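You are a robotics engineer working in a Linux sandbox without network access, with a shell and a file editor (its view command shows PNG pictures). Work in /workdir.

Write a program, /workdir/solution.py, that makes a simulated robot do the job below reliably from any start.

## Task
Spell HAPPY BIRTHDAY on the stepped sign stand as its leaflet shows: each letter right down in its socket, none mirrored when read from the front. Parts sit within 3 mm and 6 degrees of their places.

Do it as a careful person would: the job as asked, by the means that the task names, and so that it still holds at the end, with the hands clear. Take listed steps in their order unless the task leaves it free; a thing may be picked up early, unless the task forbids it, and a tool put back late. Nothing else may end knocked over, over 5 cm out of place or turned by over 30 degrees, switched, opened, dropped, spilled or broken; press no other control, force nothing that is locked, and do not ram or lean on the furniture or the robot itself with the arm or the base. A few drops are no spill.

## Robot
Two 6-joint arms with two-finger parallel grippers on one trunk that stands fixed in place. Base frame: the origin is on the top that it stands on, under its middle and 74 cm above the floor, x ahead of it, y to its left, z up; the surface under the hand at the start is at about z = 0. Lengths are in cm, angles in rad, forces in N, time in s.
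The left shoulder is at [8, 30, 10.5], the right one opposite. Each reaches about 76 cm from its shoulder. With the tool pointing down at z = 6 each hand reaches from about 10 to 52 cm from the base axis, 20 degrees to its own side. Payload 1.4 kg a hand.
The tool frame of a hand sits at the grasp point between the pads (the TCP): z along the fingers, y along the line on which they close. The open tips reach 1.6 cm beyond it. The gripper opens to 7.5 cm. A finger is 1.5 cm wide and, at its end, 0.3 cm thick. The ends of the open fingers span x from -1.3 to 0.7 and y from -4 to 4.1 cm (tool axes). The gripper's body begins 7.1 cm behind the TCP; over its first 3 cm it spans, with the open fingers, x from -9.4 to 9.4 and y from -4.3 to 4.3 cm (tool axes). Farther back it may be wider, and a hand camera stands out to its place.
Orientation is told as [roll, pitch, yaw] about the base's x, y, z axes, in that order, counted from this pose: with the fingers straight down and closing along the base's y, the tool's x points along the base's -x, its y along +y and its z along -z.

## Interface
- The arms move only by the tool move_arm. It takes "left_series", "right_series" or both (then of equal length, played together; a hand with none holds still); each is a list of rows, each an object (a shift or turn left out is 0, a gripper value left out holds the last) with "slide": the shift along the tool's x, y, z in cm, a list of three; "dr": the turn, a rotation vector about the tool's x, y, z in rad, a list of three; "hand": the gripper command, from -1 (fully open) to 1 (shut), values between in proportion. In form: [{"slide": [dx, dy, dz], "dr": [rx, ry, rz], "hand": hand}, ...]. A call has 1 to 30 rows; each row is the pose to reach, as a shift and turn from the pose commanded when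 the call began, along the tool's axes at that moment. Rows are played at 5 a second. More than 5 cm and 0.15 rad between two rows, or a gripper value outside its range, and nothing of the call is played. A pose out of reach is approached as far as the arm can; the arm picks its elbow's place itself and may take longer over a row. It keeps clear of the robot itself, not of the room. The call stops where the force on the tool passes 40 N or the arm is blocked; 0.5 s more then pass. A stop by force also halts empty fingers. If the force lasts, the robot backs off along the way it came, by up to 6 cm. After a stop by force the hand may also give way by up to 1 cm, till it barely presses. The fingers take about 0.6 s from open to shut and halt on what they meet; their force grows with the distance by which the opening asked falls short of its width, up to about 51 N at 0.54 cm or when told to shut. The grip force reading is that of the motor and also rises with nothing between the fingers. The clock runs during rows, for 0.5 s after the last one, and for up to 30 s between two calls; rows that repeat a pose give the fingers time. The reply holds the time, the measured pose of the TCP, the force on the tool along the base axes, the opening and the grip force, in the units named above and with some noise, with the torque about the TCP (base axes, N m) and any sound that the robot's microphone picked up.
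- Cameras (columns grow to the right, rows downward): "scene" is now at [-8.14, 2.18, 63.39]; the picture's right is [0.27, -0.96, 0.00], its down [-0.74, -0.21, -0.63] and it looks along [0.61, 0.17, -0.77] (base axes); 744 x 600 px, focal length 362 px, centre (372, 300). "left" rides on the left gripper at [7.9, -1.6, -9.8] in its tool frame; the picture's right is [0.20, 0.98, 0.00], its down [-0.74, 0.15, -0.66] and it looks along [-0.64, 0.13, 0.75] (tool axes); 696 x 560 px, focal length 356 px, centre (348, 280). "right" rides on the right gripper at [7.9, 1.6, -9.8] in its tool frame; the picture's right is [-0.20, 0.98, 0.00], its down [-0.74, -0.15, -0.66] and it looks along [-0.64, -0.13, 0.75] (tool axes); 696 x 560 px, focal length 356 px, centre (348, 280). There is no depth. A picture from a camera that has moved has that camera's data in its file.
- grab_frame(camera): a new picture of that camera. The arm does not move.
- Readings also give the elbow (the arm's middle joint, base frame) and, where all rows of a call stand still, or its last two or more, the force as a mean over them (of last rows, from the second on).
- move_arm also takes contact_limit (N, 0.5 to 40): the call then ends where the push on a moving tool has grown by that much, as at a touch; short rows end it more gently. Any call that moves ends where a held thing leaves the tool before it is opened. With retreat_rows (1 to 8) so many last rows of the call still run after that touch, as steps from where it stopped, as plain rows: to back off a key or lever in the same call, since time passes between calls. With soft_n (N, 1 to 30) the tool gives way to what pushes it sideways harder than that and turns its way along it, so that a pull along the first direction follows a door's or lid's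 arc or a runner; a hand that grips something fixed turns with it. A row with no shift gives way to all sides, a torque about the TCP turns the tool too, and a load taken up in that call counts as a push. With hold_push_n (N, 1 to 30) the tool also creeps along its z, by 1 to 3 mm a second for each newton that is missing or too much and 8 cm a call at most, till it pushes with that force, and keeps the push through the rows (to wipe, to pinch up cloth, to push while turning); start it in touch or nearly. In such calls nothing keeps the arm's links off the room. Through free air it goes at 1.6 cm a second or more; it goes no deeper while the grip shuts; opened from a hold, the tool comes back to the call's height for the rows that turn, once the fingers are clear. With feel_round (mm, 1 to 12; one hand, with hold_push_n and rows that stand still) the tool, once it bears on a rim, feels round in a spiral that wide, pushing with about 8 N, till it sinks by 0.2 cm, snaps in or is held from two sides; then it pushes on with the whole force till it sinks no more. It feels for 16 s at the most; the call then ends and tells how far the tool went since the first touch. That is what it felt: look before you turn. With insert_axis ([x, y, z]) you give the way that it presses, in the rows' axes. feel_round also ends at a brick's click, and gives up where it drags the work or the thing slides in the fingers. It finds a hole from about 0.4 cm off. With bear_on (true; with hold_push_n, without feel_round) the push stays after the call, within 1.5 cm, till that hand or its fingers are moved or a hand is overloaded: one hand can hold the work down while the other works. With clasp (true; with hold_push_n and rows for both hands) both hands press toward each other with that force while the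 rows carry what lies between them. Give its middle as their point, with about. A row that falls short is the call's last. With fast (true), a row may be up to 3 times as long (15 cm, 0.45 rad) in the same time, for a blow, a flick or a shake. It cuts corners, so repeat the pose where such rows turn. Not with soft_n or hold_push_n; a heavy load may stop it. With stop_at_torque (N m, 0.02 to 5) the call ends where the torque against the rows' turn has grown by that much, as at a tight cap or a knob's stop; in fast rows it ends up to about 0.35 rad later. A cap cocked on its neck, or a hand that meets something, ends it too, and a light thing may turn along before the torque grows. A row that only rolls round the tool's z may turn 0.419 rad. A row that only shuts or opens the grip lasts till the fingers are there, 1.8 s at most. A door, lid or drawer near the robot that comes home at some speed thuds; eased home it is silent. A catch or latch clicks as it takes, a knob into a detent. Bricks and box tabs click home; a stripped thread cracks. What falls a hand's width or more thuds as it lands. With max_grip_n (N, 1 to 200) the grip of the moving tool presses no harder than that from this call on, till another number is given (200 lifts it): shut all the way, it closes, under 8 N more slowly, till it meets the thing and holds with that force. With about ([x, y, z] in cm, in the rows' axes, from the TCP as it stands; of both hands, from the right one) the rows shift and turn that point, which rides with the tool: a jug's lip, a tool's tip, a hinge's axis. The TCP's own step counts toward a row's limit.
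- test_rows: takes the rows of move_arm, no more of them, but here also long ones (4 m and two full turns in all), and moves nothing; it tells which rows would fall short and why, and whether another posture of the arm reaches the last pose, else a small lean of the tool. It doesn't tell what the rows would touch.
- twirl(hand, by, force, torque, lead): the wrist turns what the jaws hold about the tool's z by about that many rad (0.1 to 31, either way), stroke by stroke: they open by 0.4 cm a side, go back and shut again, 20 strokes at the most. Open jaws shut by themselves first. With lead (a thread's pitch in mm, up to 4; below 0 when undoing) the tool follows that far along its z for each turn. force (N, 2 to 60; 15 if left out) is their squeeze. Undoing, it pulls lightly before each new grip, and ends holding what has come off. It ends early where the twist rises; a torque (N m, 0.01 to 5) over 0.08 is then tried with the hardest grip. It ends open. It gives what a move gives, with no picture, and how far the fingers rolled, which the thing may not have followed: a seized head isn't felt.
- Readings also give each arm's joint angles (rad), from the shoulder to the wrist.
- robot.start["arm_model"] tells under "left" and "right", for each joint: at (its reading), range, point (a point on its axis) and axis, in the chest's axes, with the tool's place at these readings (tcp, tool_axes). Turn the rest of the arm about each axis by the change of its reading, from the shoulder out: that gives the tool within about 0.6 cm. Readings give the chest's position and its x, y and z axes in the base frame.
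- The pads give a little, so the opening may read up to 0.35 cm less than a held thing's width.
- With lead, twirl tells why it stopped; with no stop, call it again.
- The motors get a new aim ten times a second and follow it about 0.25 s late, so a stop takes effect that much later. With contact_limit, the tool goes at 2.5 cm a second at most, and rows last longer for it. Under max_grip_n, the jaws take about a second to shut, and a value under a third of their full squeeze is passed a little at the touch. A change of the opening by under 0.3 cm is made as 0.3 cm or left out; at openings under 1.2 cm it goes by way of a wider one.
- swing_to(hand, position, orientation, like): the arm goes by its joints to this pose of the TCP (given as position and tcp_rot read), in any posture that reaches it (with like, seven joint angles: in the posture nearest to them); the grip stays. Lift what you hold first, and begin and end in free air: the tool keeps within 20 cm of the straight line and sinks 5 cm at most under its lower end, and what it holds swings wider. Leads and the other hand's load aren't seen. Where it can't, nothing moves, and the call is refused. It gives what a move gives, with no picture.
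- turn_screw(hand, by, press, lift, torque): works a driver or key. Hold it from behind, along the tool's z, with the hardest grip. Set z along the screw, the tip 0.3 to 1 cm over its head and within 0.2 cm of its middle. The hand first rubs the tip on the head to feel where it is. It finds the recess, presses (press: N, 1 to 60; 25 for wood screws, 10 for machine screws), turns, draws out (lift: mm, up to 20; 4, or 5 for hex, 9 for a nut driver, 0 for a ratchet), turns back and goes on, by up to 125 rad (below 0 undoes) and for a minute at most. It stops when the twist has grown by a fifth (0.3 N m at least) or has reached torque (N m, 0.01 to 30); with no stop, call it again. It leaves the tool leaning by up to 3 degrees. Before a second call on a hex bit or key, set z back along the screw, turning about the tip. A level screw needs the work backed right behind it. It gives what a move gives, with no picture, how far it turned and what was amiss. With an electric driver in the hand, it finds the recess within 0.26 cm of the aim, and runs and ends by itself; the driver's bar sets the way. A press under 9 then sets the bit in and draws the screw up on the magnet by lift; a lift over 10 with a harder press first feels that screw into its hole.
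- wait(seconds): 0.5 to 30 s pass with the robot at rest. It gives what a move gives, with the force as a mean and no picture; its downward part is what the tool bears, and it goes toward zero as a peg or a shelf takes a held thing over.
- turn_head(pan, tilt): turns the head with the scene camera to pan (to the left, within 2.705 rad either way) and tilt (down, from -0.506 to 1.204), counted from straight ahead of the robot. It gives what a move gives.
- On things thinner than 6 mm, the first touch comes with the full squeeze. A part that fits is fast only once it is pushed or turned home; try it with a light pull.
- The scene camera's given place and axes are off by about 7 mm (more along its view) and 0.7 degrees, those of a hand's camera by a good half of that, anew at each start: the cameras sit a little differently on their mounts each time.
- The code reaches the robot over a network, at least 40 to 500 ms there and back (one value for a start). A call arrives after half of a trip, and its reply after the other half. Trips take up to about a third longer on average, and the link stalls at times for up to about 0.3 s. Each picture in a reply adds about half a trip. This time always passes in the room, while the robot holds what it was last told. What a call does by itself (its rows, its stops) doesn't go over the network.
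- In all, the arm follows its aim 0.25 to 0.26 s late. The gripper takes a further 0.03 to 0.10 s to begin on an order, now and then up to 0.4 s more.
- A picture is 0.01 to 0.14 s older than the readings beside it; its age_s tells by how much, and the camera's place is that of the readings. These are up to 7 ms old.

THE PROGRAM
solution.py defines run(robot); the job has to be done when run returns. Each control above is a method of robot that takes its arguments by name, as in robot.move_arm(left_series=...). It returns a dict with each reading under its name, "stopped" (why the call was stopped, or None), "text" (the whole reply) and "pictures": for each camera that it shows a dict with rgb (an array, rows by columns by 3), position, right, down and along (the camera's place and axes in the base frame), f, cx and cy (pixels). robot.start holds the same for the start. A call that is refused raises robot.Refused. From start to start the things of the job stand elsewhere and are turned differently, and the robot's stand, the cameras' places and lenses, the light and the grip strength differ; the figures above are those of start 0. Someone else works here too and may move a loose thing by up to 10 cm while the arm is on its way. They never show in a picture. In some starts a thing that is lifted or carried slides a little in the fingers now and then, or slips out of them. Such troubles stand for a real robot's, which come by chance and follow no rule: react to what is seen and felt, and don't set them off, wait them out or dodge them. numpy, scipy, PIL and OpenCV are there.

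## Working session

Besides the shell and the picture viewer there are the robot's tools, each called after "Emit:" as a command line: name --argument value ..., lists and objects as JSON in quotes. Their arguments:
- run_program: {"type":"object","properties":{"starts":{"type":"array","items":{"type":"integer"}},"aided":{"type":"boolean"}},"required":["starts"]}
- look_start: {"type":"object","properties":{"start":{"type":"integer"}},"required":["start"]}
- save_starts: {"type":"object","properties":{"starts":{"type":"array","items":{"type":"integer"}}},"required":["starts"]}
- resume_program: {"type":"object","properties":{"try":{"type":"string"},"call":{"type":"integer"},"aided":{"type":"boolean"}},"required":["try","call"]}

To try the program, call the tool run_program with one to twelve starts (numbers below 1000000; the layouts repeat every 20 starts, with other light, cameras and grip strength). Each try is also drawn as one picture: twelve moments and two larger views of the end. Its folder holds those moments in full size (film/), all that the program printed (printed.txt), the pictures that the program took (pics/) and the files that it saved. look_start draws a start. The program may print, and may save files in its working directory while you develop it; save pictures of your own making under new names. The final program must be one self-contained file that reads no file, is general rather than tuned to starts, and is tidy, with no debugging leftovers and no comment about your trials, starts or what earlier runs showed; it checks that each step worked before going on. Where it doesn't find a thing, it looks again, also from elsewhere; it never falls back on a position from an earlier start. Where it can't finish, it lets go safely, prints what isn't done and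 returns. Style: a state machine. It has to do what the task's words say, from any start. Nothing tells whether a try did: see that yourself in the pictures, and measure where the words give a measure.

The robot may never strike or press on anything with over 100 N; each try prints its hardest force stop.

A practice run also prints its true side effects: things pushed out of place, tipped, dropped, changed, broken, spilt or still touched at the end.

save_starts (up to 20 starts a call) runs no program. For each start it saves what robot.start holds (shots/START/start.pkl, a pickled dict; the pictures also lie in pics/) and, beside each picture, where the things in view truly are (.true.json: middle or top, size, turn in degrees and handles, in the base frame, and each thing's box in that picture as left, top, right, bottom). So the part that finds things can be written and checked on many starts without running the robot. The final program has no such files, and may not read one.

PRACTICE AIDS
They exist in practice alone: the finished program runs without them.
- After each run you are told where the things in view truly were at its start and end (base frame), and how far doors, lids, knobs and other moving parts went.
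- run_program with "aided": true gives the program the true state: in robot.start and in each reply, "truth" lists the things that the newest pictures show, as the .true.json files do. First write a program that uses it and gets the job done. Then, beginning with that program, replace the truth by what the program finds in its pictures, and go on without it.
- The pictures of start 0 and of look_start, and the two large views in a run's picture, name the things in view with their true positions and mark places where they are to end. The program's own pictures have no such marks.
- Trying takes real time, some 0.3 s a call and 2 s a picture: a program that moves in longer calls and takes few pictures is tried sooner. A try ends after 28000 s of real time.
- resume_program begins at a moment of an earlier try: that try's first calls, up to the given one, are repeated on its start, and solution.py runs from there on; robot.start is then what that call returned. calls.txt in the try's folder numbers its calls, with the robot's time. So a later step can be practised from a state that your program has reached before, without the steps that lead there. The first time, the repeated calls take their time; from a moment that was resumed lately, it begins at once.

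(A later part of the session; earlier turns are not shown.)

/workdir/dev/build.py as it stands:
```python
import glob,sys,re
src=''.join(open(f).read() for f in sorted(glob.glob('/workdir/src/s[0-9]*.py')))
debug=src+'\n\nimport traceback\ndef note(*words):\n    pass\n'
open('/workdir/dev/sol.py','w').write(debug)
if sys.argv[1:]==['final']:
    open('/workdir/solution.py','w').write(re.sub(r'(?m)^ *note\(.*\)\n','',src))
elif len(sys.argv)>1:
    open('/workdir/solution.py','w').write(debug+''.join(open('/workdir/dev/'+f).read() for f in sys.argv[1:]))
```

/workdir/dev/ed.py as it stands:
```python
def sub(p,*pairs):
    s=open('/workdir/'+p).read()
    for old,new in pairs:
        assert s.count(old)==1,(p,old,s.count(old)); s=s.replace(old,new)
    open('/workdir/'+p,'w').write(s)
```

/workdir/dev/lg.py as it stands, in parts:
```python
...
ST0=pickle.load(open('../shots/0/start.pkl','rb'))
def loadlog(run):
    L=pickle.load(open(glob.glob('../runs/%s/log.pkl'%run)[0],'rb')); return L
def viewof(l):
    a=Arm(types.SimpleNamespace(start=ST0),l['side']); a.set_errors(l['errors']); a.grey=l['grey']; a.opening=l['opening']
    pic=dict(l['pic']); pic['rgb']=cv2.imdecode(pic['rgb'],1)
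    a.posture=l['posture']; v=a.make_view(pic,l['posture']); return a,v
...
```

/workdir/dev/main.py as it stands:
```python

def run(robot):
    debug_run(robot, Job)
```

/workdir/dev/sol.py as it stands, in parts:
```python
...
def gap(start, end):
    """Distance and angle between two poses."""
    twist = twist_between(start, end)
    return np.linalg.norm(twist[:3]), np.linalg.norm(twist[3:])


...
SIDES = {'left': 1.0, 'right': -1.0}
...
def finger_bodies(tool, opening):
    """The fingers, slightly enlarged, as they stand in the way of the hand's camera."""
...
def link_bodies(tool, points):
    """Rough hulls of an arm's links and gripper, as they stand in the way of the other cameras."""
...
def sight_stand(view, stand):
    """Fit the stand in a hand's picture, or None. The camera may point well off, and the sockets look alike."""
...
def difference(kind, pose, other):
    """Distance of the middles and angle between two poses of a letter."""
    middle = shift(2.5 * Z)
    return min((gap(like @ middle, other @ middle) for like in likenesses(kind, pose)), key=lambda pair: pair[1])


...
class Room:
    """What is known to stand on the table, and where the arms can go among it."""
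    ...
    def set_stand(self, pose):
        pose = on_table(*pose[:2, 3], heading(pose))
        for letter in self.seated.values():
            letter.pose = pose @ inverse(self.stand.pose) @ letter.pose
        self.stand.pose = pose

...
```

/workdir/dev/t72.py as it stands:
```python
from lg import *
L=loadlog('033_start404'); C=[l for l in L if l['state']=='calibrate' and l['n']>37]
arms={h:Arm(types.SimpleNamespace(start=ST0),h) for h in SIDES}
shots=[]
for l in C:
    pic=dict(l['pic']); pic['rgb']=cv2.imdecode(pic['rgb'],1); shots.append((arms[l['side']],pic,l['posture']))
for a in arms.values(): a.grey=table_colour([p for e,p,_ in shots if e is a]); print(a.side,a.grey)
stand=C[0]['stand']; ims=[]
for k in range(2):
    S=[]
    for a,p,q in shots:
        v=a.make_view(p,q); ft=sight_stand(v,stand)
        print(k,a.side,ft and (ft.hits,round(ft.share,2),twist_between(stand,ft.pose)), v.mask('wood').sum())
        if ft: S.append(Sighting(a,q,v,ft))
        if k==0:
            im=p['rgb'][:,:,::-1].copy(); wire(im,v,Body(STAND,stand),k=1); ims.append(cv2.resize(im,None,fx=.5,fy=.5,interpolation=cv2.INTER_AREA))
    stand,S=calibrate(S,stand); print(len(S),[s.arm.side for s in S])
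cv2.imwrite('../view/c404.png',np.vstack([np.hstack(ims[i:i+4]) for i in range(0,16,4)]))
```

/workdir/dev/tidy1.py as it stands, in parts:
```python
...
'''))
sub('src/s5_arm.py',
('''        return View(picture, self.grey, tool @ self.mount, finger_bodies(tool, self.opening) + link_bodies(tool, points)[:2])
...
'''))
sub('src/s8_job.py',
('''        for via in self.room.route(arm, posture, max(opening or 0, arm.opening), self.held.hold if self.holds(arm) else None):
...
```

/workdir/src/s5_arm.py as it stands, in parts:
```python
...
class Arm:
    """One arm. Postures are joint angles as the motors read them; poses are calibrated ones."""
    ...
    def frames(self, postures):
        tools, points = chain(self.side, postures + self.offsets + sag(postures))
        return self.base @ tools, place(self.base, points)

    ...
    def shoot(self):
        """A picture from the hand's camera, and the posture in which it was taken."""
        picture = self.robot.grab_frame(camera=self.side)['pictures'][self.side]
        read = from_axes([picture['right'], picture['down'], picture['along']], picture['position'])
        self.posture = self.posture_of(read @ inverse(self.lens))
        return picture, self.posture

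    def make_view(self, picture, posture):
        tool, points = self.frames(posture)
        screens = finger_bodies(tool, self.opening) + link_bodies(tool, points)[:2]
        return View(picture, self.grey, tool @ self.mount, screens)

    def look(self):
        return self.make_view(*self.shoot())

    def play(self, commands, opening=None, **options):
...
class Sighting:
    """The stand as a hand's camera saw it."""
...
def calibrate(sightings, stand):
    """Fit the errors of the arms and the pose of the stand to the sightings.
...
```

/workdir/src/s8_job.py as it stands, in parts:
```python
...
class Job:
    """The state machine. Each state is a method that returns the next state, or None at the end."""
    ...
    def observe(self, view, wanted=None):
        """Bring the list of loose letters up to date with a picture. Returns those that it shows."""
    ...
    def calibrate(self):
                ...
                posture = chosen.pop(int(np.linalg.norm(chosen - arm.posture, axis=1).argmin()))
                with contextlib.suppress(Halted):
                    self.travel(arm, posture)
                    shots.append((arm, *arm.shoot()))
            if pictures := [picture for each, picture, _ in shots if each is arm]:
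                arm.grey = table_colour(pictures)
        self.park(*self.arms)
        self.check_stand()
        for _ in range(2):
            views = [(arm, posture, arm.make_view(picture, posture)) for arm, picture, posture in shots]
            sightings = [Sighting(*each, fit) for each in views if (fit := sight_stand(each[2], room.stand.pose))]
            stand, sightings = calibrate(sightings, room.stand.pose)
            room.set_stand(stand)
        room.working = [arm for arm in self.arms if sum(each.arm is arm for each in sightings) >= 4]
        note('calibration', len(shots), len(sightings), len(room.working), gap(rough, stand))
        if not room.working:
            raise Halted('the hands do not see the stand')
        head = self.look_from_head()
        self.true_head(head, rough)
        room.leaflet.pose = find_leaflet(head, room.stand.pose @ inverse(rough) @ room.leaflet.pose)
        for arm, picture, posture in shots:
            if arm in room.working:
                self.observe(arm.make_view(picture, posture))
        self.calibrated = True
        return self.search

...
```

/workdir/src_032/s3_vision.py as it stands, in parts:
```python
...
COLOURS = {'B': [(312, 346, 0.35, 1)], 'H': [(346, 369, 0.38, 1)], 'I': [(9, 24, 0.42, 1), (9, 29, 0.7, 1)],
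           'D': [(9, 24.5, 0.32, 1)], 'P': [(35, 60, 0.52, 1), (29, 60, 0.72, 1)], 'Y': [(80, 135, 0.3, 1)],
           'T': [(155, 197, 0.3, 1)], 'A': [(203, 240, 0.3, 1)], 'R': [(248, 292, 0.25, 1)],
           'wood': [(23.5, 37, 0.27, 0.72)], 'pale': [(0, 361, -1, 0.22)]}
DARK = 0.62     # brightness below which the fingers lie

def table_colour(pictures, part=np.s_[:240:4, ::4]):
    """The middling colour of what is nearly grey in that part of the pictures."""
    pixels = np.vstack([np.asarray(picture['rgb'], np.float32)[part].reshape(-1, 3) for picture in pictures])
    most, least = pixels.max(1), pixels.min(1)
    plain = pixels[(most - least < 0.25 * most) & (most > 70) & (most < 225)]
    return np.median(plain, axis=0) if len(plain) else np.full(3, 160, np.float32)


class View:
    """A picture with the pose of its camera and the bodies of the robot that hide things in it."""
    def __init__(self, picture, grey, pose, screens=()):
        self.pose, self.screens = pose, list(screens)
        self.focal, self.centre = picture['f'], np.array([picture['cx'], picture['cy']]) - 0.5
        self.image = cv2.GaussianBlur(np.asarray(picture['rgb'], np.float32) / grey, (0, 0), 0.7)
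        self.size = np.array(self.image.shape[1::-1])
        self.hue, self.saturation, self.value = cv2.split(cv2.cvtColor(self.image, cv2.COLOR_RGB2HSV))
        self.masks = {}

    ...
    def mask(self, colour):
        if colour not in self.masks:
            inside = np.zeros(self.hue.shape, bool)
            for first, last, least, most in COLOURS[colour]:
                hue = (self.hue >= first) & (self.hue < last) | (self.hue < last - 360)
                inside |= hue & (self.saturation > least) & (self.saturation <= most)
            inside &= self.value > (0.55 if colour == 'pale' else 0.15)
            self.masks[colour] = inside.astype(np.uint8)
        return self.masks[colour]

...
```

```bash
cd /workdir/dev; python - <<'EOF'
from ed import sub
sub('src/s3_vision.py',
('''DARK = 0.62 ''','''# The same where the light is so strong that the red is cut off, which makes colours paler and yellower.
GLARING = COLOURS | {'B': [(298, 346, 0.33, 1)], 'H': [(346, 373, 0.35, 1)], 'D': [(14, 30, 0.32, 1)],
                     'I': [(14, 31, 0.45, 1), (14, 41, 0.56, 1)], 'P': [(41, 62, 0.51, 1)],
                     'wood': [(30, 62, 0.14, 0.51)], 'pale': [(0, 361, -1, 0.14)]}
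DARK = 0.62 '''),
('''    """The middling colour of what is nearly grey in that part of the pictures."""''',
 '''    """The middling colour of what is nearly grey in that part of the pictures. Glare tells nothing of its tint."""'''),
('''    plain = pixels[(most - least < 0.25 * most) & (most > 70) & (most < 225)]
    return np.median(plain, axis=0) if len(plain) else np.full(3, 160, np.float32)
''','''    plain = (most - least < 0.25 * most) & (most > 70)
    if not (plain & (most < 225)).any():
        return np.full(3, max(np.median(pixels), 70))
    tint = np.median(pixels[plain & (most < 225)], axis=0)
    return tint / tint.max() * np.median(most[plain])


def within(ranges, hue, saturation):
    return np.any([((hue >= first) & (hue < last) | (hue < last - 360)) & (saturation > least) & (saturation <= most)
                   for first, last, least, most in ranges], axis=0)
'''),
('''        self.image = cv2.GaussianBlur(np.asarray(picture['rgb'], np.float32) / grey, (0, 0), 0.7)
        self.size = np.array(self.image.shape[1::-1])
        self.hue, self.saturation, self.value = cv2.split(cv2.cvtColor(self.image, cv2.COLOR_RGB2HSV))
''','''        rgb, grey = cv2.GaussianBlur(np.asarray(picture['rgb'], np.float32), (0, 0), 0.7), np.float32(grey)
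        self.image, self.glare, self.size = rgb / grey, rgb[..., 0] > 248, np.array(rgb.shape[1::-1])
        colours = np.where(self.glare[..., None], rgb / grey.mean(), self.image)
        self.hue, self.saturation, self.value = cv2.split(cv2.cvtColor(colours, cv2.COLOR_RGB2HSV))
'''),
('''            inside = np.zeros(self.hue.shape, bool)
            for first, last, least, most in COLOURS[colour]:
                hue = (self.hue >= first) & (self.hue < last) | (self.hue < last - 360)
                inside |= hue & (self.saturation > least) & (self.saturation <= most)
''','''            inside = within(COLOURS[colour], self.hue, self.saturation)
            inside[self.glare] = within(GLARING[colour], self.hue[self.glare], self.saturation[self.glare])
'''))
sub('src/s5_arm.py',
('''    def make_view(self, picture, posture):
        tool, points = self.frames(posture)
        screens = finger_bodies(tool, self.opening) + link_bodies(tool, points)[:2]
        return View(picture, self.grey, tool @ self.mount, screens)

    def look(self):
        return self.make_view(*self.shoot())
''','''    def outlook(self, posture):
        """The pose of the hand's camera, and the parts of the arm that are in its way."""
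        tool, points = self.frames(posture)
        return tool @ self.mount, finger_bodies(tool, self.opening) + link_bodies(tool, points)[:2]

    def look(self):
        picture, posture = self.shoot()
        return View(picture, self.grey, *self.outlook(posture))
'''))
sub('src/s8_job.py',
('''        for _ in range(2):
            views = [(arm, posture, arm.make_view(picture, posture)) for arm, picture, posture in shots]
            sightings = [Sighting(*each, fit) for each in views if (fit := sight_stand(each[2], room.stand.pose))]
            stand, sightings = calibrate(sightings, room.stand.pose)
            room.set_stand(stand)
''','''        views = [(arm, posture, View(picture, arm.grey, *arm.outlook(posture))) for arm, picture, posture in shots]
        for _ in range(2):
            sightings = [Sighting(*each, fit) for each in views if (fit := sight_stand(each[2], room.stand.pose))]
            stand, sightings = calibrate(sightings, room.stand.pose)
            room.set_stand(stand)
            for arm, posture, view in views:
                view.pose, view.screens = arm.outlook(posture)
'''),
('''        for arm, picture, posture in shots:
            if arm in room.working:
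                self.observe(arm.make_view(picture, posture))
''','''        for arm, _, view in views:
            if arm in room.working:
                self.observe(view)
'''))
sub('dev/lg.py',('def viewof(l):','Arm.make_view=lambda a,p,q: View(p,a.grey,*a.outlook(q))\ndef viewof(l):'))
EOF
python build.py; python t72.py
cat > t78.py <<'EOF'
# calibration and letter finding with the pictures made brighter or darker
from lg import *
import sys,types
def gain(rgb,g): return np.clip(rgb*g,0,255).astype(np.uint8)
for run in sys.argv[1:]:
    L=loadlog(run); C=[l for l in L if l['state']=='calibrate'][-16:]; first=[l for l in L if l['state']=='pick'][0]
    for level in (None,100,210,250,280):
        arms={h:Arm(types.SimpleNamespace(start=ST0),h) for h in SIDES}; shots=[]
        for l in C:
            pic=dict(l['pic']); g0=[x for x in L if x['side']==l['side']][-1]['grey'].mean()
            pic['rgb']=gain(cv2.imdecode(pic['rgb'],1),level/g0 if level else 1); shots.append((arms[l['side']],pic,l['posture']))
        for a in arms.values(): a.grey=table_colour([p for e,p,_ in shots if e is a])
        stand=C[0]['stand']
        for k in range(2):
            S=[Sighting(a,q,v,ft) for a,p,q in shots if (ft:=sight_stand(v:=a.make_view(p,q),stand))]
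            stand,S=calibrate(S,stand)
        if level is None: ref={h:(a.errors.copy(),a.mount.copy()) for h,a in arms.items()}
        job=Job.__new__(Job); job.room=room=Room(list(arms.values())); room.set_stand(stand); room.leaflet.pose=first['leaflet']; job.hints=[]
        for a,p,q in shots: job.observe(a.make_view(p,q))
        known=[(k,p) for k,p in first['loose']]
        err=[min([difference(k,p,x.pose) for k,p in known if k==x.kind],default=(9,9)) for x in room.loose]
        print(run,level,[a.grey.round() for a in arms.values()],len(S),'share %.2f'%min(s.fit.share for s in S),'mount',[round(float(gap(ref[h][1],a.mount)[0]),2) for h,a in arms.items()],
              ''.join(sorted(x.kind for x in room.loose)),'err',np.max(err,axis=0).round(2),'q %.2f'%np.median([x.quality for x in room.loose]),'hints',len(job.hints),flush=True)
EOF
(OMP_NUM_THREADS=1 python t78.py 033_start400 033_start403 > /tmp/a.txt 2>&1 &) ; OMP_NUM_THREADS=1 python t78.py 033_start402 033_start409; sleep 20; cat /tmp/a.txt
```

```text
left [166.812 170.    165.75 ]
right [245.02  254.    250.152]
0 left (462, 0.91, array([ 1.893,  0.433,  0.223,  0.018, -0.025, -0.003])) 71736
0 left (425, 0.95, array([ 1.791, -0.963, -0.832, -0.027, -0.043, -0.002])) 74317
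0 left (566, 0.95, array([ 1.723, -0.902,  0.064, -0.027, -0.048,  0.001])) 83583
0 left (504, 0.85, array([ 1.391,  0.521,  1.144,  0.03 , -0.017,  0.001])) 37241
0 left (397, 0.94, array([ 0.275,  0.574, -0.549,  0.035,  0.007,  0.008])) 49440
0 left (515, 0.9, array([ 0.26 ,  0.222,  0.332,  0.038,  0.018, -0.002])) 58426
0 left (296, 0.91, array([ 1.287, -0.187,  1.004,  0.007, -0.014, -0.01 ])) 47828
0 left None 49832
0 right (530, 0.9, array([ 0.007,  0.148, -0.069,  0.014, -0.006, -0.011])) 54901
0 right (515, 0.88, array([-0.004,  0.096,  0.556,  0.011,  0.002, -0.015])) 51399
0 right (376, 0.91, array([ 0.159,  0.866, -0.286,  0.019, -0.016, -0.009])) 39154
0 right (552, 0.93, array([-1.664, -0.249,  0.808,  0.02 ,  0.056, -0.017])) 50402
0 right (483, 0.86, array([-0.519,  0.72 ,  0.802,  0.032,  0.033, -0.027])) 62961
0 right None 68285
0 right (531, 0.89, array([ 0.319,  1.767,  0.629,  0.027,  0.006, -0.022])) 33512
0 right (427, 0.99, array([-1.387,  0.474,  0.686,  0.033,  0.048, -0.013])) 72783
14 ['left', 'left', 'left', 'left', 'left', 'left', 'left', 'right', 'right', 'right', 'right', 'right', 'right', 'right']
1 left (467, 0.91, array([ 0.144,  0.031,  0.015, -0.   ,  0.   , -0.003])) 71736
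1 left (421, 0.95, array([ 0.08 , -0.116,  0.041, -0.003, -0.001, -0.003])) 74317
1 left (563, 0.95, array([-0.021,  0.08 ,  0.088,  0.001, -0.005,  0.003])) 83583
1 left (504, 0.85, array([ 0.036, -0.091, -0.018, -0.003,  0.001,  0.001])) 37241
1 left (397, 0.94, array([-0.093,  0.115,  0.023,  0.002, -0.001,  0.005])) 49440
1 left (518, 0.9, array([-0.031,  0.016, -0.001,  0.003,  0.002, -0.001])) 58426
1 left (296, 0.92, array([-0.085, -0.112, -0.254, -0.009,  0.003, -0.006])) 47828
1 left (314, 0.93, array([ 0.012,  0.112,  0.208,  0.002, -0.004, -0.002])) 49832
1 right (530, 0.9, array([-0.099, -0.112,  0.026, -0.001,  0.001,  0.004])) 54901
1 right (515, 0.88, array([ 0.103,  0.007, -0.074,  0.001, -0.001, -0.   ])) 51399
1 right (376, 0.91, array([ 0.041,  0.023,  0.013, -0.001, -0.   , -0.   ])) 39154
1 right (552, 0.93, array([-0.025,  0.054,  0.094, -0.001,  0.002,  0.001])) 50402
1 right (482, 0.87, array([ 0.068,  0.156,  0.03 ,  0.   , -0.002, -0.003])) 62961
1 right (348, 0.88, array([-0.077, -0.119, -0.043, -0.002, -0.001, -0.001])) 68285
1 right (532, 0.89, array([-0.003, -0.09 ,  0.007,  0.   ,  0.   ,  0.   ])) 33512
1 right (426, 0.99, array([-0.062, -0.1  , -0.041, -0.002, -0.001,  0.001])) 72783
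16 ['left', 'left', 'left', 'left', 'left', 'left', 'left', 'left', 'right', 'right', 'right', 'right', 'right', 'right', 'right', 'right']
033_start402 None [array([148., 152., 144.], dtype=float32), array([146., 155., 149.], dtype=float32)] 16 share 0.85 mount [0.0, 0.0] AABDHHIPPRTYY err [0. 0.] q 0.95 hints 9
033_start402 100 [array([103., 105.,  99.], dtype=float32), array([ 99., 105., 101.], dtype=float32)] 16 share 0.83 mount [0.0, 0.0] AABDHHIPPRTYY err [0.05 0.01] q 0.95 hints 9
033_start402 210 [array([211., 218., 205.], dtype=float32), array([204., 219., 211.], dtype=float32)] 16 share 0.82 mount [0.01, 0.01] AABDHHIPPRTYY err [0.95 0.02] q 0.91 hints 10
033_start402 250 [array([246., 255., 240.], dtype=float32), array([239., 255., 245.], dtype=float32)] 15 share 0.81 mount [0.08, 0.01] AABDHHIPPRTYY err [1.45 0.02] q 0.90 hints 15
033_start402 280 [array([252., 255., 238.], dtype=float32), array([238., 255., 241.], dtype=float32)] 13 share 0.61 mount [0.18, 0.05] AABDHHIPPRTYY err [1.23 0.48] q 0.91 hints 22
033_start409 None [array([155., 164., 153.], dtype=float32), array([141., 146., 136.], dtype=float32)] 16 share 0.88 mount [0.0, 0.0] AABDHHIPPRTYY err [0. 0.] q 0.98 hints 12
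033_start409 100 [array([106., 111., 104.], dtype=float32), array([100., 105.,  97.], dtype=float32)] 16 share 0.87 mount [0.01, 0.0] AABDHHIPPRTYY err [0.02 0.01] q 0.98 hints 12
033_start409 210 [array([217., 231., 216.], dtype=float32), array([209., 219., 202.], dtype=float32)] 16 share 0.84 mount [0.0, 0.01] AABDHHIPPRTYY err [0.14 0.02] q 0.97 hints 11
033_start409 250 [array([242., 255., 237.], dtype=float32), array([246., 255., 236.], dtype=float32)] 15 share 0.80 mount [0.01, 0.01] AABDHHIPPRTYY err [0.2  0.04] q 0.94 hints 14
033_start409 280 [array([243., 255., 235.], dtype=float32), array([247., 255., 235.], dtype=float32)] 13 share 0.61 mount [0.03, 0.02] AABDHHIPPRTYY err [0.25 0.05] q 0.93 hints 18
033_start400 None [array([160., 166., 163.], dtype=float32), array([162., 171., 169.], dtype=float32)] 16 share 0.87 mount [0.0, 0.0] AABDHHIPPRTYY err [0.04 0.01] q 0.98 hints 11
033_start400 100 [array([101., 105., 104.], dtype=float32), array([101., 106., 105.], dtype=float32)] 16 share 0.85 mount [0.0, 0.01] AABDHHIPPRTYY err [0.04 0.  ] q 0.98 hints 11
033_start400 210 [array([208., 217., 213.], dtype=float32), array([209., 222., 219.], dtype=float32)] 16 share 0.84 mount [0.0, 0.01] AABDHHIPPRTYY err [0.05 0.01] q 0.97 hints 10
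033_start400 250 [array([242., 255., 249.], dtype=float32), array([241., 255., 252.], dtype=float32)] 16 share 0.62 mount [0.01, 0.01] AABDHHIPPRTYY err [0.07 0.02] q 0.97 hints 12
033_start400 280 [array([243., 255., 247.], dtype=float32), array([242., 255., 251.], dtype=float32)] 8 share 0.62 mount [0.06, 0.11] AABDHHIPPRTYY err [0.45 0.04] q 0.97 hints 18
033_start403 None [array([158., 167., 161.], dtype=float32), array([169., 178., 171.], dtype=float32)] 16 share 0.84 mount [0.0, 0.0] AABDHHIPPRTYY err [0.03 0.  ] q 0.93 hints 11
033_start403 100 [array([100., 106., 101.], dtype=float32), array([101., 107., 104.], dtype=float32)] 16 share 0.84 mount [0.0, 0.03] AABDHHIPPRTYY err [0.04 0.  ] q 0.94 hints 11
033_start403 210 [array([209., 221., 210.], dtype=float32), array([212., 224., 216.], dtype=float32)] 16 share 0.79 mount [0.0, 0.01] AABDHHIPPRTYY err [0.14 0.01] q 0.94 hints 10
033_start403 250 [array([240., 255., 240.], dtype=float32), array([240., 255., 244.], dtype=float32)] 16 share 0.72 mount [0.02, 0.05] AABDHHIPPRTYY err [0.33 0.07] q 0.87 hints 11
033_start403 280 [array([246., 255., 240.], dtype=float32), array([242., 255., 243.], dtype=float32)] 9 share 0.61 mount [0.05, 0.19] AABDHHIPPRTYY err [0.9  0.15] q 0.89 hints 27
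```

```bash
cd /workdir/dev; python build.py final; python lint.py | grep -v "undefined top"; python build.py dbg.py main.py
```

```text
unused globals ['run']
```

Emit:
run_program --starts '[1066,404,1082,1079,1031,1077,1138,1094]'

```text
start 1066: the program ran to its end; ended at 1011 s after 599 calls; force stops 0; side effects: none; picture: runs/042_start1066/film.png
truly, at the start (base frame, cm): birthday sign stand middle [45.3, 10.4, 3.4], turned -86.0 degrees; capital h sign letter middle [24.5, 2.1, 2.5], turned -112.0 degrees; capital a sign letter middle [31.5, 43.1, 2.5], turned 5.0 degrees; capital p sign letter middle [35.0, -3.0, 2.5], turned -3.0 degrees; capital p sign letter middle [43.6, 36.3, 2.5], turned -38.0 degrees; capital y sign letter middle [34.3, 25.8, 2.5], turned -17.0 degrees; capital b sign letter middle [38.8, -10.3, 2.5], turned -142.0 degrees; capital i sign letter middle [39.0, 33.5, 2.5], turned 98.0 degrees; capital r sign letter middle [33.4, 4.2, 2.5], turned -45.0 degrees; capital t sign letter middle [22.7, 12.1, 2.5], turned -91.0 degrees; capital h sign letter middle [53.0, -20.6, 2.5], turned -111.0 degrees; capital d sign letter middle [26.4, 30.6, 2.5], turned 50.0 degrees; capital a sign letter middle [41.6, -18.6, 2.5], turned -136.0 degrees; capital y sign letter middle [37.4, 41.4, 2.5], turned -61.0 degrees; eraser bar middle [38.0, -32.0, 2.8], turned 0.0 degrees; parts rest middle [40.0, -32.0, 1.0], turned -90.0 degrees
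truly, at the end (base frame, cm): birthday sign stand middle [45.3, 10.4, 3.4], turned -86.0 degrees; capital h sign letter middle [48.0, 18.6, 8.5], turned -86.0 degrees; capital a sign letter middle [48.3, 14.6, 8.5], turned -86.0 degrees; capital p sign letter middle [48.6, 10.6, 8.5], turned -86.0 degrees; capital p sign letter middle [48.8, 6.6, 8.5], turned -86.0 degrees; capital y sign letter middle [43.6, -3.7, 3.9], turned -86.0 degrees; capital b sign letter middle [41.8, 24.2, 3.9], turned -86.0 degrees; capital i sign letter middle [42.1, 20.2, 3.9], turned 94.0 degrees; capital r sign letter middle [42.4, 16.2, 3.9], turned -86.0 degrees; capital t sign letter middle [42.6, 12.3, 3.9], turned -86.0 degrees; capital h sign letter middle [42.9, 8.2, 3.9], turned -87.0 degrees; capital d sign letter middle [43.1, 4.2, 3.9], turned -86.0 degrees; capital a sign letter middle [43.4, 0.3, 3.9], turned -86.0 degrees; capital y sign letter middle [49.1, 2.6, 8.5], turned -86.0 degrees
HAPPY BIRTHDAY stands on the sign.
calls 599 pictures 92 cpu 94 MB 370 (-1, -1)

start 404: the program ran to its end; ended at 986 s after 608 calls; force stops 0; side effects: none; picture: runs/042_start404/film.png
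truly, at the start (base frame, cm): birthday sign stand middle [35.7, 12.4, 3.4], turned -86.0 degrees; capital h sign letter middle [14.3, -0.2, 2.5], turned -85.0 degrees; capital a sign letter middle [17.0, 33.1, 2.5], turned 101.0 degrees; capital p sign letter middle [40.4, -7.9, 2.5], turned 171.0 degrees; capital p sign letter middle [44.0, 37.3, 2.5], turned -79.0 degrees; capital y sign letter middle [12.8, 11.2, 2.5], turned 47.0 degrees; capital b sign letter middle [32.9, -12.9, 2.5], turned -116.0 degrees; capital i sign letter middle [29.2, 32.7, 2.5], turned 109.0 degrees; capital r sign letter middle [25.5, 21.6, 2.5], turned -4.0 degrees; capital t sign letter middle [24.8, 2.5, 2.5], turned -137.0 degrees; capital h sign letter middle [18.7, -7.3, 2.5], turned -45.0 degrees; capital d sign letter middle [16.4, 23.8, 2.5], turned 78.0 degrees; capital a sign letter middle [11.6, -13.6, 2.5], turned -158.0 degrees; capital y sign letter middle [33.0, 41.1, 2.5], turned -79.0 degrees; screen panel middle [37.0, -32.0, 2.0], turned -90.0 degrees; parts rest middle [30.0, -32.0, 1.0], turned -90.0 degrees
truly, at the end (base frame, cm): birthday sign stand middle [35.7, 12.4, 3.4], turned -86.0 degrees; capital h sign letter middle [33.3, 10.3, 3.9], turned -86.0 degrees; capital a sign letter middle [33.8, 2.3, 3.9], turned 94.0 degrees; capital p sign letter middle [39.2, 8.7, 8.5], turned -86.0 degrees; capital p sign letter middle [38.9, 12.6, 8.5], turned -86.0 degrees; capital y sign letter middle [34.1, -1.7, 3.9], turned 94.0 degrees; capital b sign letter middle [32.3, 26.2, 3.9], turned -86.0 degrees; capital i sign letter middle [32.5, 22.2, 3.9], turned 94.0 degrees; capital r sign letter middle [32.8, 18.3, 3.9], turned -86.0 degrees; capital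 t sign letter middle [33.1, 14.3, 3.9], turned 94.0 degrees; capital h sign letter middle [38.4, 20.6, 8.5], turned -86.0 degrees; capital d sign letter middle [33.6, 6.3, 3.9], turned -87.0 degrees; capital a sign letter middle [38.7, 16.7, 8.5], turned -86.0 degrees; capital y sign letter middle [39.5, 4.7, 8.5], turned 94.0 degrees; drawing board case middle [25.7, -54.0, 1.0], turned -90.0 degrees
HAPPY BIRTHDAY stands on the sign.
calls 608 pictures 97 cpu 101 MB 372 (-1, -1)

start 1082: the program ran to its end; ended at 1226 s after 602 calls; force stops 0; side effects: none; picture: runs/042_start1082/film.png
truly, at the start (base frame, cm): birthday sign stand middle [42.7, 17.5, 3.4], turned -98.0 degrees; capital h sign letter middle [28.8, -4.8, 2.5], turned -80.0 degrees; capital a sign letter middle [20.1, 41.2, 2.5], turned 63.0 degrees; capital p sign letter middle [46.3, -5.4, 2.5], turned -170.0 degrees; capital p sign letter middle [47.1, 39.1, 2.5], turned -142.0 degrees; capital y sign letter middle [26.0, 19.2, 2.5], turned 32.0 degrees; capital b sign letter middle [38.8, -3.9, 2.5], turned -85.0 degrees; capital i sign letter middle [29.4, 29.2, 2.5], turned 139.0 degrees; capital r sign letter middle [29.7, 14.5, 2.5], turned -7.0 degrees; capital t sign letter middle [29.3, 3.9, 2.5], turned -102.0 degrees; capital h sign letter middle [52.6, -16.5, 2.5], turned -63.0 degrees; capital d sign letter middle [39.6, 44.1, 2.5], turned 79.0 degrees; capital a sign letter middle [39.9, -10.0, 2.5], turned 143.0 degrees; capital y sign letter middle [38.8, 50.3, 2.5], turned 30.0 degrees; eraser bar middle [38.0, -27.0, 2.8], turned 0.0 degrees; parts rest middle [40.0, -27.0, 1.0], turned -90.0 degrees
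truly, at the end (base frame, cm): birthday sign stand middle [42.7, 17.5, 3.4], turned -98.0 degrees; capital h sign letter middle [47.2, 25.0, 8.5], turned 82.0 degrees; capital a sign letter middle [46.6, 21.0, 8.5], turned -98.0 degrees; capital p sign letter middle [45.4, 13.1, 8.5], turned -98.0 degrees; capital p sign letter middle [46.0, 17.0, 8.5], turned -98.0 degrees; capital y sign letter middle [44.8, 9.1, 8.5], turned -98.0 degrees; capital b sign letter middle [42.3, 31.7, 3.9], turned -98.0 degrees; capital i sign letter middle [41.7, 27.7, 3.9], turned -97.0 degrees; capital r sign letter middle [41.1, 23.8, 3.9], turned -98.0 degrees; capital t sign letter middle [40.6, 19.8, 3.9], turned 82.0 degrees; capital h sign letter middle [40.0, 15.9, 3.9], turned 82.0 degrees; capital d sign letter middle [39.4, 11.9, 3.9], turned -98.0 degrees; capital a sign letter middle [38.8, 7.9, 3.9], turned -98.0 degrees; capital y sign letter middle [38.3, 4.0, 3.9], turned -98.0 degrees
HAPPY BIRTHDAY stands on the sign.
calls 602 pictures 92 cpu 105 MB 371 (-1, -1)

start 1079: the program ran to its end; ended at 950 s after 590 calls; force stops 0; side effects: none; picture: runs/042_start1079/film.png
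truly, at the start (base frame, cm): birthday sign stand middle [43.5, 23.2, 3.4], turned -94.0 degrees; capital h sign letter middle [32.8, 1.5, 2.5], turned -44.0 degrees; capital a sign letter middle [31.0, 45.6, 2.5], turned -66.0 degrees; capital p sign letter middle [41.9, -6.2, 2.5], turned -159.0 degrees; capital p sign letter middle [49.7, 44.7, 2.5], turned -49.0 degrees; capital y sign letter middle [30.0, 30.8, 2.5], turned 17.0 degrees; capital b sign letter middle [42.7, -0.8, 2.5], turned -133.0 degrees; capital i sign letter middle [42.5, 45.8, 2.5], turned 83.0 degrees; capital r sign letter middle [27.0, 19.9, 2.5], turned -60.0 degrees; capital t sign letter middle [24.5, 14.5, 2.5], turned -112.0 degrees; capital h sign letter middle [41.4, -11.0, 2.5], turned -81.0 degrees; capital d sign letter middle [23.8, 39.4, 2.5], turned -55.0 degrees; capital a sign letter middle [31.6, 6.9, 2.5], turned 148.0 degrees; capital y sign letter middle [45.4, 52.3, 2.5], turned -83.0 degrees; eraser bar middle [38.0, -22.0, 2.8], turned 0.0 degrees; parts rest middle [40.0, -22.0, 1.0], turned -90.0 degrees
truly, at the end (base frame, cm): birthday sign stand middle [43.5, 23.2, 3.4], turned -94.0 degrees; capital h sign letter middle [47.3, 31.0, 8.5], turned 87.0 degrees; capital a sign letter middle [47.0, 27.0, 8.5], turned 86.0 degrees; capital p sign letter middle [46.5, 19.0, 8.5], turned -94.0 degrees; capital p sign letter middle [46.8, 23.0, 8.5], turned -94.0 degrees; capital y sign letter middle [40.1, 9.4, 3.9], turned -93.0 degrees; capital b sign letter middle [41.9, 37.3, 3.9], turned -94.0 degrees; capital i sign letter middle [41.6, 33.3, 3.9], turned 86.0 degrees; capital r sign letter middle [41.4, 29.4, 3.9], turned -94.0 degrees; capital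 t sign letter middle [41.1, 25.3, 3.9], turned -94.0 degrees; capital h sign letter middle [40.9, 21.3, 3.9], turned 86.0 degrees; capital d sign letter middle [40.6, 17.4, 3.9], turned -94.0 degrees; capital a sign letter middle [40.4, 13.4, 3.9], turned -93.0 degrees; capital y sign letter middle [46.3, 15.0, 8.5], turned 87.0 degrees
HAPPY BIRTHDAY stands on the sign.
calls 590 pictures 90 cpu 97 MB 371 (-1, -1)

start 1031: the program ran to its end; ended at 987 s after 644 calls; force stops 0; side effects: none; picture: runs/042_start1031/film.png
truly, at the start (base frame, cm): birthday sign stand middle [36.9, -0.3, 3.4], turned -91.0 degrees; capital h sign letter middle [20.2, -15.1, 2.5], turned -110.0 degrees; capital a sign letter middle [32.3, 33.7, 2.5], turned 61.0 degrees; capital p sign letter middle [44.3, -20.2, 2.5], turned -179.0 degrees; capital p sign letter middle [54.2, 17.7, 2.5], turned -67.0 degrees; capital y sign letter middle [22.3, 7.2, 2.5], turned -18.0 degrees; capital b sign letter middle [30.2, -20.3, 2.5], turned -94.0 degrees; capital i sign letter middle [19.3, 17.2, 2.5], turned 151.0 degrees; capital r sign letter middle [26.7, -7.8, 2.5], turned -137.0 degrees; capital t sign letter middle [18.7, -0.3, 2.5], turned -148.0 degrees; capital h sign letter middle [36.8, -25.4, 2.5], turned 97.0 degrees; capital d sign letter middle [36.8, 26.6, 2.5], turned 75.0 degrees; capital a sign letter middle [14.9, -12.8, 2.5], turned -102.0 degrees; capital y sign letter middle [45.4, 36.4, 2.5], turned -178.0 degrees; screen panel middle [42.0, -42.0, 2.0], turned -90.0 degrees; parts rest middle [35.0, -42.0, 1.0], turned -90.0 degrees
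truly, at the end (base frame, cm): birthday sign stand middle [36.9, -0.3, 3.4], turned -91.0 degrees; capital h sign letter middle [40.4, 7.6, 8.5], turned -91.0 degrees; capital a sign letter middle [34.2, -10.3, 3.9], turned -91.0 degrees; capital p sign letter middle [40.2, -4.4, 8.5], turned -91.0 degrees; capital p sign letter middle [40.2, -0.4, 8.5], turned -91.0 degrees; capital y sign letter middle [40.1, -8.4, 8.5], turned -91.0 degrees; capital b sign letter middle [34.7, 13.7, 3.9], turned -91.0 degrees; capital i sign letter middle [34.7, 9.7, 3.9], turned 89.0 degrees; capital r sign letter middle [34.6, 5.7, 3.9], turned -91.0 degrees; capital t sign letter middle [34.5, 1.7, 3.9], turned 89.0 degrees; capital h sign letter middle [34.4, -2.3, 3.9], turned 89.0 degrees; capital d sign letter middle [34.3, -6.3, 3.9], turned -91.0 degrees; capital a sign letter middle [40.3, 3.6, 8.5], turned -91.0 degrees; capital y sign letter middle [34.1, -14.3, 3.9], turned 89.0 degrees; drawing stylus middle [25.9, -42.0, 2.1], turned -90.0 degrees
HAPPY BIRTHDAY stands on the sign.
calls 644 pictures 102 cpu 99 MB 370 (-1, -1)

start 1077: the program ran to its end; ended at 906 s after 555 calls; force stops 0; side effects: none; picture: runs/042_start1077/film.png
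truly, at the start (base frame, cm): birthday sign stand middle [42.4, 13.2, 3.4], turned -91.0 degrees; capital h sign letter middle [17.4, 4.9, 2.5], turned -54.0 degrees; capital a sign letter middle [22.4, 35.0, 2.5], turned 68.0 degrees; capital p sign letter middle [40.2, -15.6, 2.5], turned -64.0 degrees; capital p sign letter middle [44.6, 36.5, 2.5], turned -44.0 degrees; capital y sign letter middle [33.1, 25.4, 2.5], turned 80.0 degrees; capital b sign letter middle [39.7, -8.9, 2.5], turned -123.0 degrees; capital i sign letter middle [36.3, 36.4, 2.5], turned 113.0 degrees; capital r sign letter middle [30.5, 11.3, 2.5], turned 162.0 degrees; capital t sign letter middle [27.7, 2.5, 2.5], turned 152.0 degrees; capital h sign letter middle [43.0, -21.3, 2.5], turned -96.0 degrees; capital d sign letter middle [19.5, 18.4, 2.5], turned 68.0 degrees; capital a sign letter middle [31.3, -5.6, 2.5], turned 143.0 degrees; capital y sign letter middle [45.5, 42.9, 2.5], turned 71.0 degrees; eraser bar middle [38.0, -32.0, 2.8], turned 0.0 degrees; parts rest middle [40.0, -32.0, 1.0], turned -90.0 degrees
truly, at the end (base frame, cm): birthday sign stand middle [42.4, 13.2, 3.4], turned -91.0 degrees; capital h sign letter middle [45.9, 21.1, 8.5], turned -90.0 degrees; capital a sign letter middle [39.8, 3.2, 3.9], turned -91.0 degrees; capital p sign letter middle [45.6, 9.1, 8.5], turned -91.0 degrees; capital p sign letter middle [45.7, 13.1, 8.5], turned -91.0 degrees; capital y sign letter middle [45.6, 5.1, 8.5], turned -91.0 degrees; capital b sign letter middle [40.2, 27.2, 3.9], turned -91.0 degrees; capital i sign letter middle [40.1, 23.2, 3.9], turned 89.0 degrees; capital r sign letter middle [40.0, 19.2, 3.9], turned -91.0 degrees; capital t sign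 letter middle [39.9, 15.2, 3.9], turned 89.0 degrees; capital h sign letter middle [39.9, 11.2, 3.9], turned -91.0 degrees; capital d sign letter middle [39.8, 7.2, 3.9], turned -91.0 degrees; capital a sign letter middle [45.8, 17.1, 8.5], turned 89.0 degrees; capital y sign letter middle [39.6, -0.8, 3.9], turned -91.0 degrees
HAPPY BIRTHDAY stands on the sign.
calls 555 pictures 86 cpu 90 MB 372 (-1, -1)

start 1138: the program ran to its end; ended at 1028 s after 587 calls; force stops 0; side effects: none; picture: runs/042_start1138/film.png
truly, at the start (base frame, cm): birthday sign stand middle [42.1, 20.3, 3.4], turned -92.0 degrees; capital h sign letter middle [20.9, 6.9, 2.5], turned -69.0 degrees; capital a sign letter middle [33.9, 50.1, 2.5], turned 92.0 degrees; capital p sign letter middle [44.2, -3.8, 2.5], turned 168.0 degrees; capital p sign letter middle [43.8, 44.4, 2.5], turned -94.0 degrees; capital y sign letter middle [26.4, 31.2, 2.5], turned 23.0 degrees; capital b sign letter middle [27.4, 9.7, 2.5], turned -72.0 degrees; capital i sign letter middle [38.4, 43.9, 2.5], turned 86.0 degrees; capital r sign letter middle [26.0, 19.7, 2.5], turned -1.0 degrees; capital t sign letter middle [32.0, 10.1, 2.5], turned -7.0 degrees; capital h sign letter middle [47.4, -9.7, 2.5], turned 157.0 degrees; capital d sign letter middle [25.9, 26.4, 2.5], turned 156.0 degrees; capital a sign letter middle [37.9, -10.4, 2.5], turned 179.0 degrees; eraser bar middle [38.0, -22.0, 2.8], turned 0.0 degrees; parts rest middle [40.0, -22.0, 1.0], turned -90.0 degrees; screen panel middle [47.0, -22.0, 2.0], turned -90.0 degrees
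truly, at the end (base frame, cm): birthday sign stand middle [42.1, 20.3, 3.4], turned -92.0 degrees; capital h sign letter middle [45.7, 28.2, 8.5], turned -92.0 degrees; capital a sign letter middle [45.5, 24.2, 8.5], turned -92.0 degrees; capital p sign letter middle [45.2, 16.2, 8.5], turned -92.0 degrees; capital p sign letter middle [45.4, 20.2, 8.5], turned -93.0 degrees; capital y sign letter middle [39.0, 6.5, 3.9], turned -92.0 degrees; capital b sign letter middle [40.2, 34.4, 3.9], turned -92.0 degrees; capital i sign letter middle [40.0, 30.4, 3.9], turned 88.0 degrees; capital r sign letter middle [39.9, 26.4, 3.9], turned -93.0 degrees; capital t sign letter middle [39.7, 22.4, 3.9], turned 87.0 degrees; capital h sign letter middle [39.5, 18.4, 3.9], turned 87.0 degrees; capital d sign letter middle [39.3, 14.4, 3.9], turned -92.0 degrees; capital a sign letter middle [39.1, 10.4, 3.9], turned -92.0 degrees; capital y sign letter middle [45.0, 12.2, 8.5], turned -93.0 degrees
HAPPY BIRTHDAY stands on the sign.
calls 587 pictures 90 cpu 94 MB 372 (-1, -1)

start 1094: the program ran to its end; ended at 1073 s after 556 calls; force stops 0; side effects: none; picture: runs/042_start1094/film.png
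truly, at the start (base frame, cm): birthday sign stand middle [37.8, 18.3, 3.4], turned -87.0 degrees; capital h sign letter middle [23.9, 0.4, 2.5], turned -75.0 degrees; capital a sign letter middle [29.0, 48.1, 2.5], turned 86.0 degrees; capital p sign letter middle [40.0, -6.6, 2.5], turned -101.0 degrees; capital p sign letter middle [44.1, 40.5, 2.5], turned -72.0 degrees; capital y sign letter middle [24.0, 27.9, 2.5], turned -149.0 degrees; capital b sign letter middle [31.6, -6.9, 2.5], turned -75.0 degrees; capital i sign letter middle [31.4, 41.1, 2.5], turned 96.0 degrees; capital r sign letter middle [26.1, 15.8, 2.5], turned -163.0 degrees; capital t sign letter middle [21.9, 6.7, 2.5], turned -144.0 degrees; capital h sign letter middle [32.2, -15.2, 2.5], turned -58.0 degrees; capital d sign letter middle [20.1, 36.6, 2.5], turned 119.0 degrees; capital a sign letter middle [24.0, -14.0, 2.5], turned -29.0 degrees; capital y sign letter middle [37.7, 45.1, 2.5], turned -59.0 degrees; screen panel middle [42.0, -27.0, 2.0], turned -90.0 degrees; eraser bar middle [33.0, -27.0, 2.8], turned 0.0 degrees
truly, at the end (base frame, cm): birthday sign stand middle [37.8, 18.3, 3.4], turned -87.0 degrees; capital h sign letter middle [40.7, 26.5, 8.5], turned -87.0 degrees; capital a sign letter middle [40.9, 22.5, 8.5], turned -87.0 degrees; capital p sign letter middle [41.2, 14.5, 8.5], turned -87.0 degrees; capital p sign letter middle [41.0, 18.5, 8.5], turned -87.0 degrees; capital y sign letter middle [35.9, 4.2, 3.9], turned 93.0 degrees; capital b sign letter middle [34.6, 32.2, 3.9], turned -87.0 degrees; capital i sign letter middle [34.8, 28.2, 3.9], turned 93.0 degrees; capital r sign letter middle [35.0, 24.2, 3.9], turned -88.0 degrees; capital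 t sign letter middle [35.2, 20.2, 3.9], turned 92.0 degrees; capital h sign letter middle [35.4, 16.2, 3.9], turned -87.0 degrees; capital d sign letter middle [35.5, 12.2, 3.9], turned -87.0 degrees; capital a sign letter middle [35.8, 8.2, 3.9], turned 93.0 degrees; capital y sign letter middle [41.4, 10.5, 8.5], turned 92.0 degrees
HAPPY BIRTHDAY stands on the sign.
calls 556 pictures 88 cpu 93 MB 371 (-1, -1)
```

```bash
cd /workdir; for d in runs/042_*; do echo == $d; grep -E 'STOP|halted|moved in|MOVED|FAILED|gone|not shown|changed|divert|search|calibration|examine|no way' $d/notes.txt | cut -c1-120; echo "pushes $(grep -c push $d/notes.txt) errands $(grep -c errand $d/notes.txt) seatlooks $(grep -c ' seat ' $d/notes.txt)"; done
```

```text
== runs/042_start1031
[71] calibration 16 8 1 (np.float64(0.601621949436458), np.float64(0.010988585172231558))
[76] search [] 13 0 2
[566]   hold 30 40 77 [ 0.009  0.025 -0.169  0.003  0.     0.001] MOVED
pushes 13 errands 16 seatlooks 27
== runs/042_start1066
[64] calibration 16 16 2 (np.float64(0.4711818632661677), np.float64(0.0016326932639676476))
[65] search [] 13 0 0
pushes 14 errands 14 seatlooks 27
== runs/042_start1077
[66] calibration 16 16 2 (np.float64(0.9225237211392392), np.float64(0.012915284069899613))
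[68] search [] 13 0 0
pushes 13 errands 13 seatlooks 27
== runs/042_start1079
[69] calibration 16 16 2 (np.float64(0.9239280304958178), np.float64(0.0032247830950353842))
[70] search [] 13 0 0
[513]   hold 36 71 96 [ 0.013 -0.006 -0.453 -0.     0.005 -0.002] MOVED
pushes 13 errands 14 seatlooks 26
== runs/042_start1082
[64] calibration 16 16 2 (np.float64(1.2448068056622918), np.float64(0.002542068174863591))
[65] search [] 13 0 0
pushes 14 errands 14 seatlooks 27
== runs/042_start1094
[65] calibration 16 16 2 (np.float64(0.2386993766318268), np.float64(0.006162573349886239))
[66] search [] 13 0 0
[218]   hold 34 56 118 [ 0.055  0.003 -0.39   0.002 -0.025  0.002] MOVED
[484]   hold 45 82 117 [ 0.066  0.005 -0.238 -0.    -0.014  0.   ] MOVED
pushes 15 errands 13 seatlooks 27
== runs/042_start1138
[68] calibration 16 16 2 (np.float64(0.39228890647285186), np.float64(0.013885294961353708))
[69] search [] 13 0 0
[183] divert True
pushes 13 errands 14 seatlooks 26
== runs/042_start404
[68] calibration 16 16 2 (np.float64(1.0616297295295787), np.float64(0.017954897095896042))
[69] search [] 13 0 0
[211]   hold 23 51 109 [ 0.    -0.022 -0.235 -0.005 -0.011 -0.001] MOVED
pushes 13 errands 15 seatlooks 28
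```

```bash
cd /workdir/dev; sed -e "s/loadlog('033_start404')/loadlog(sys.argv[1])/; s/ and l\['n'\]>37\]/][-16:]/" t72.py > t79.py; python t79.py 042_start1031 | cut -c1-130 | head -20
```

```text
left [160.267 168.593 179.   ]
right [180.46  185.    163.436]
0 left (465, 0.96, array([-0.244, -0.24 ,  0.708,  0.038, -0.016, -0.021])) 60607
0 left (515, 0.92, array([ 0.095, -0.706,  0.054,  0.001,  0.   , -0.032])) 65915
0 left (492, 0.96, array([ 0.058, -0.029,  0.126,  0.006, -0.024, -0.028])) 104599
0 left (472, 0.96, array([ 0.853,  0.214,  0.279, -0.001, -0.021, -0.034])) 61532
0 left (420, 0.94, array([ 0.08 , -0.183,  0.805,  0.022,  0.   , -0.024])) 61984
0 left (525, 0.92, array([-0.968,  0.542,  1.17 ,  0.048,  0.01 , -0.002])) 37709
0 left (557, 0.96, array([-0.43 ,  0.141,  0.397,  0.025, -0.008, -0.03 ])) 57788
0 left (571, 0.95, array([-0.146, -0.219,  0.262, -0.015,  0.013, -0.015])) 82336
0 right None 1525
0 right None 15028
0 right None 12641
0 right None 1722
0 right None 3037
0 right None 12256
0 right None 4861
0 right None 18117
8 ['left', 'left', 'left', 'left', 'left', 'left', 'left', 'left']
1 left (465, 0.96, array([ 0.066, -0.079,  0.065, -0.   , -0.001, -0.003])) 60607
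```

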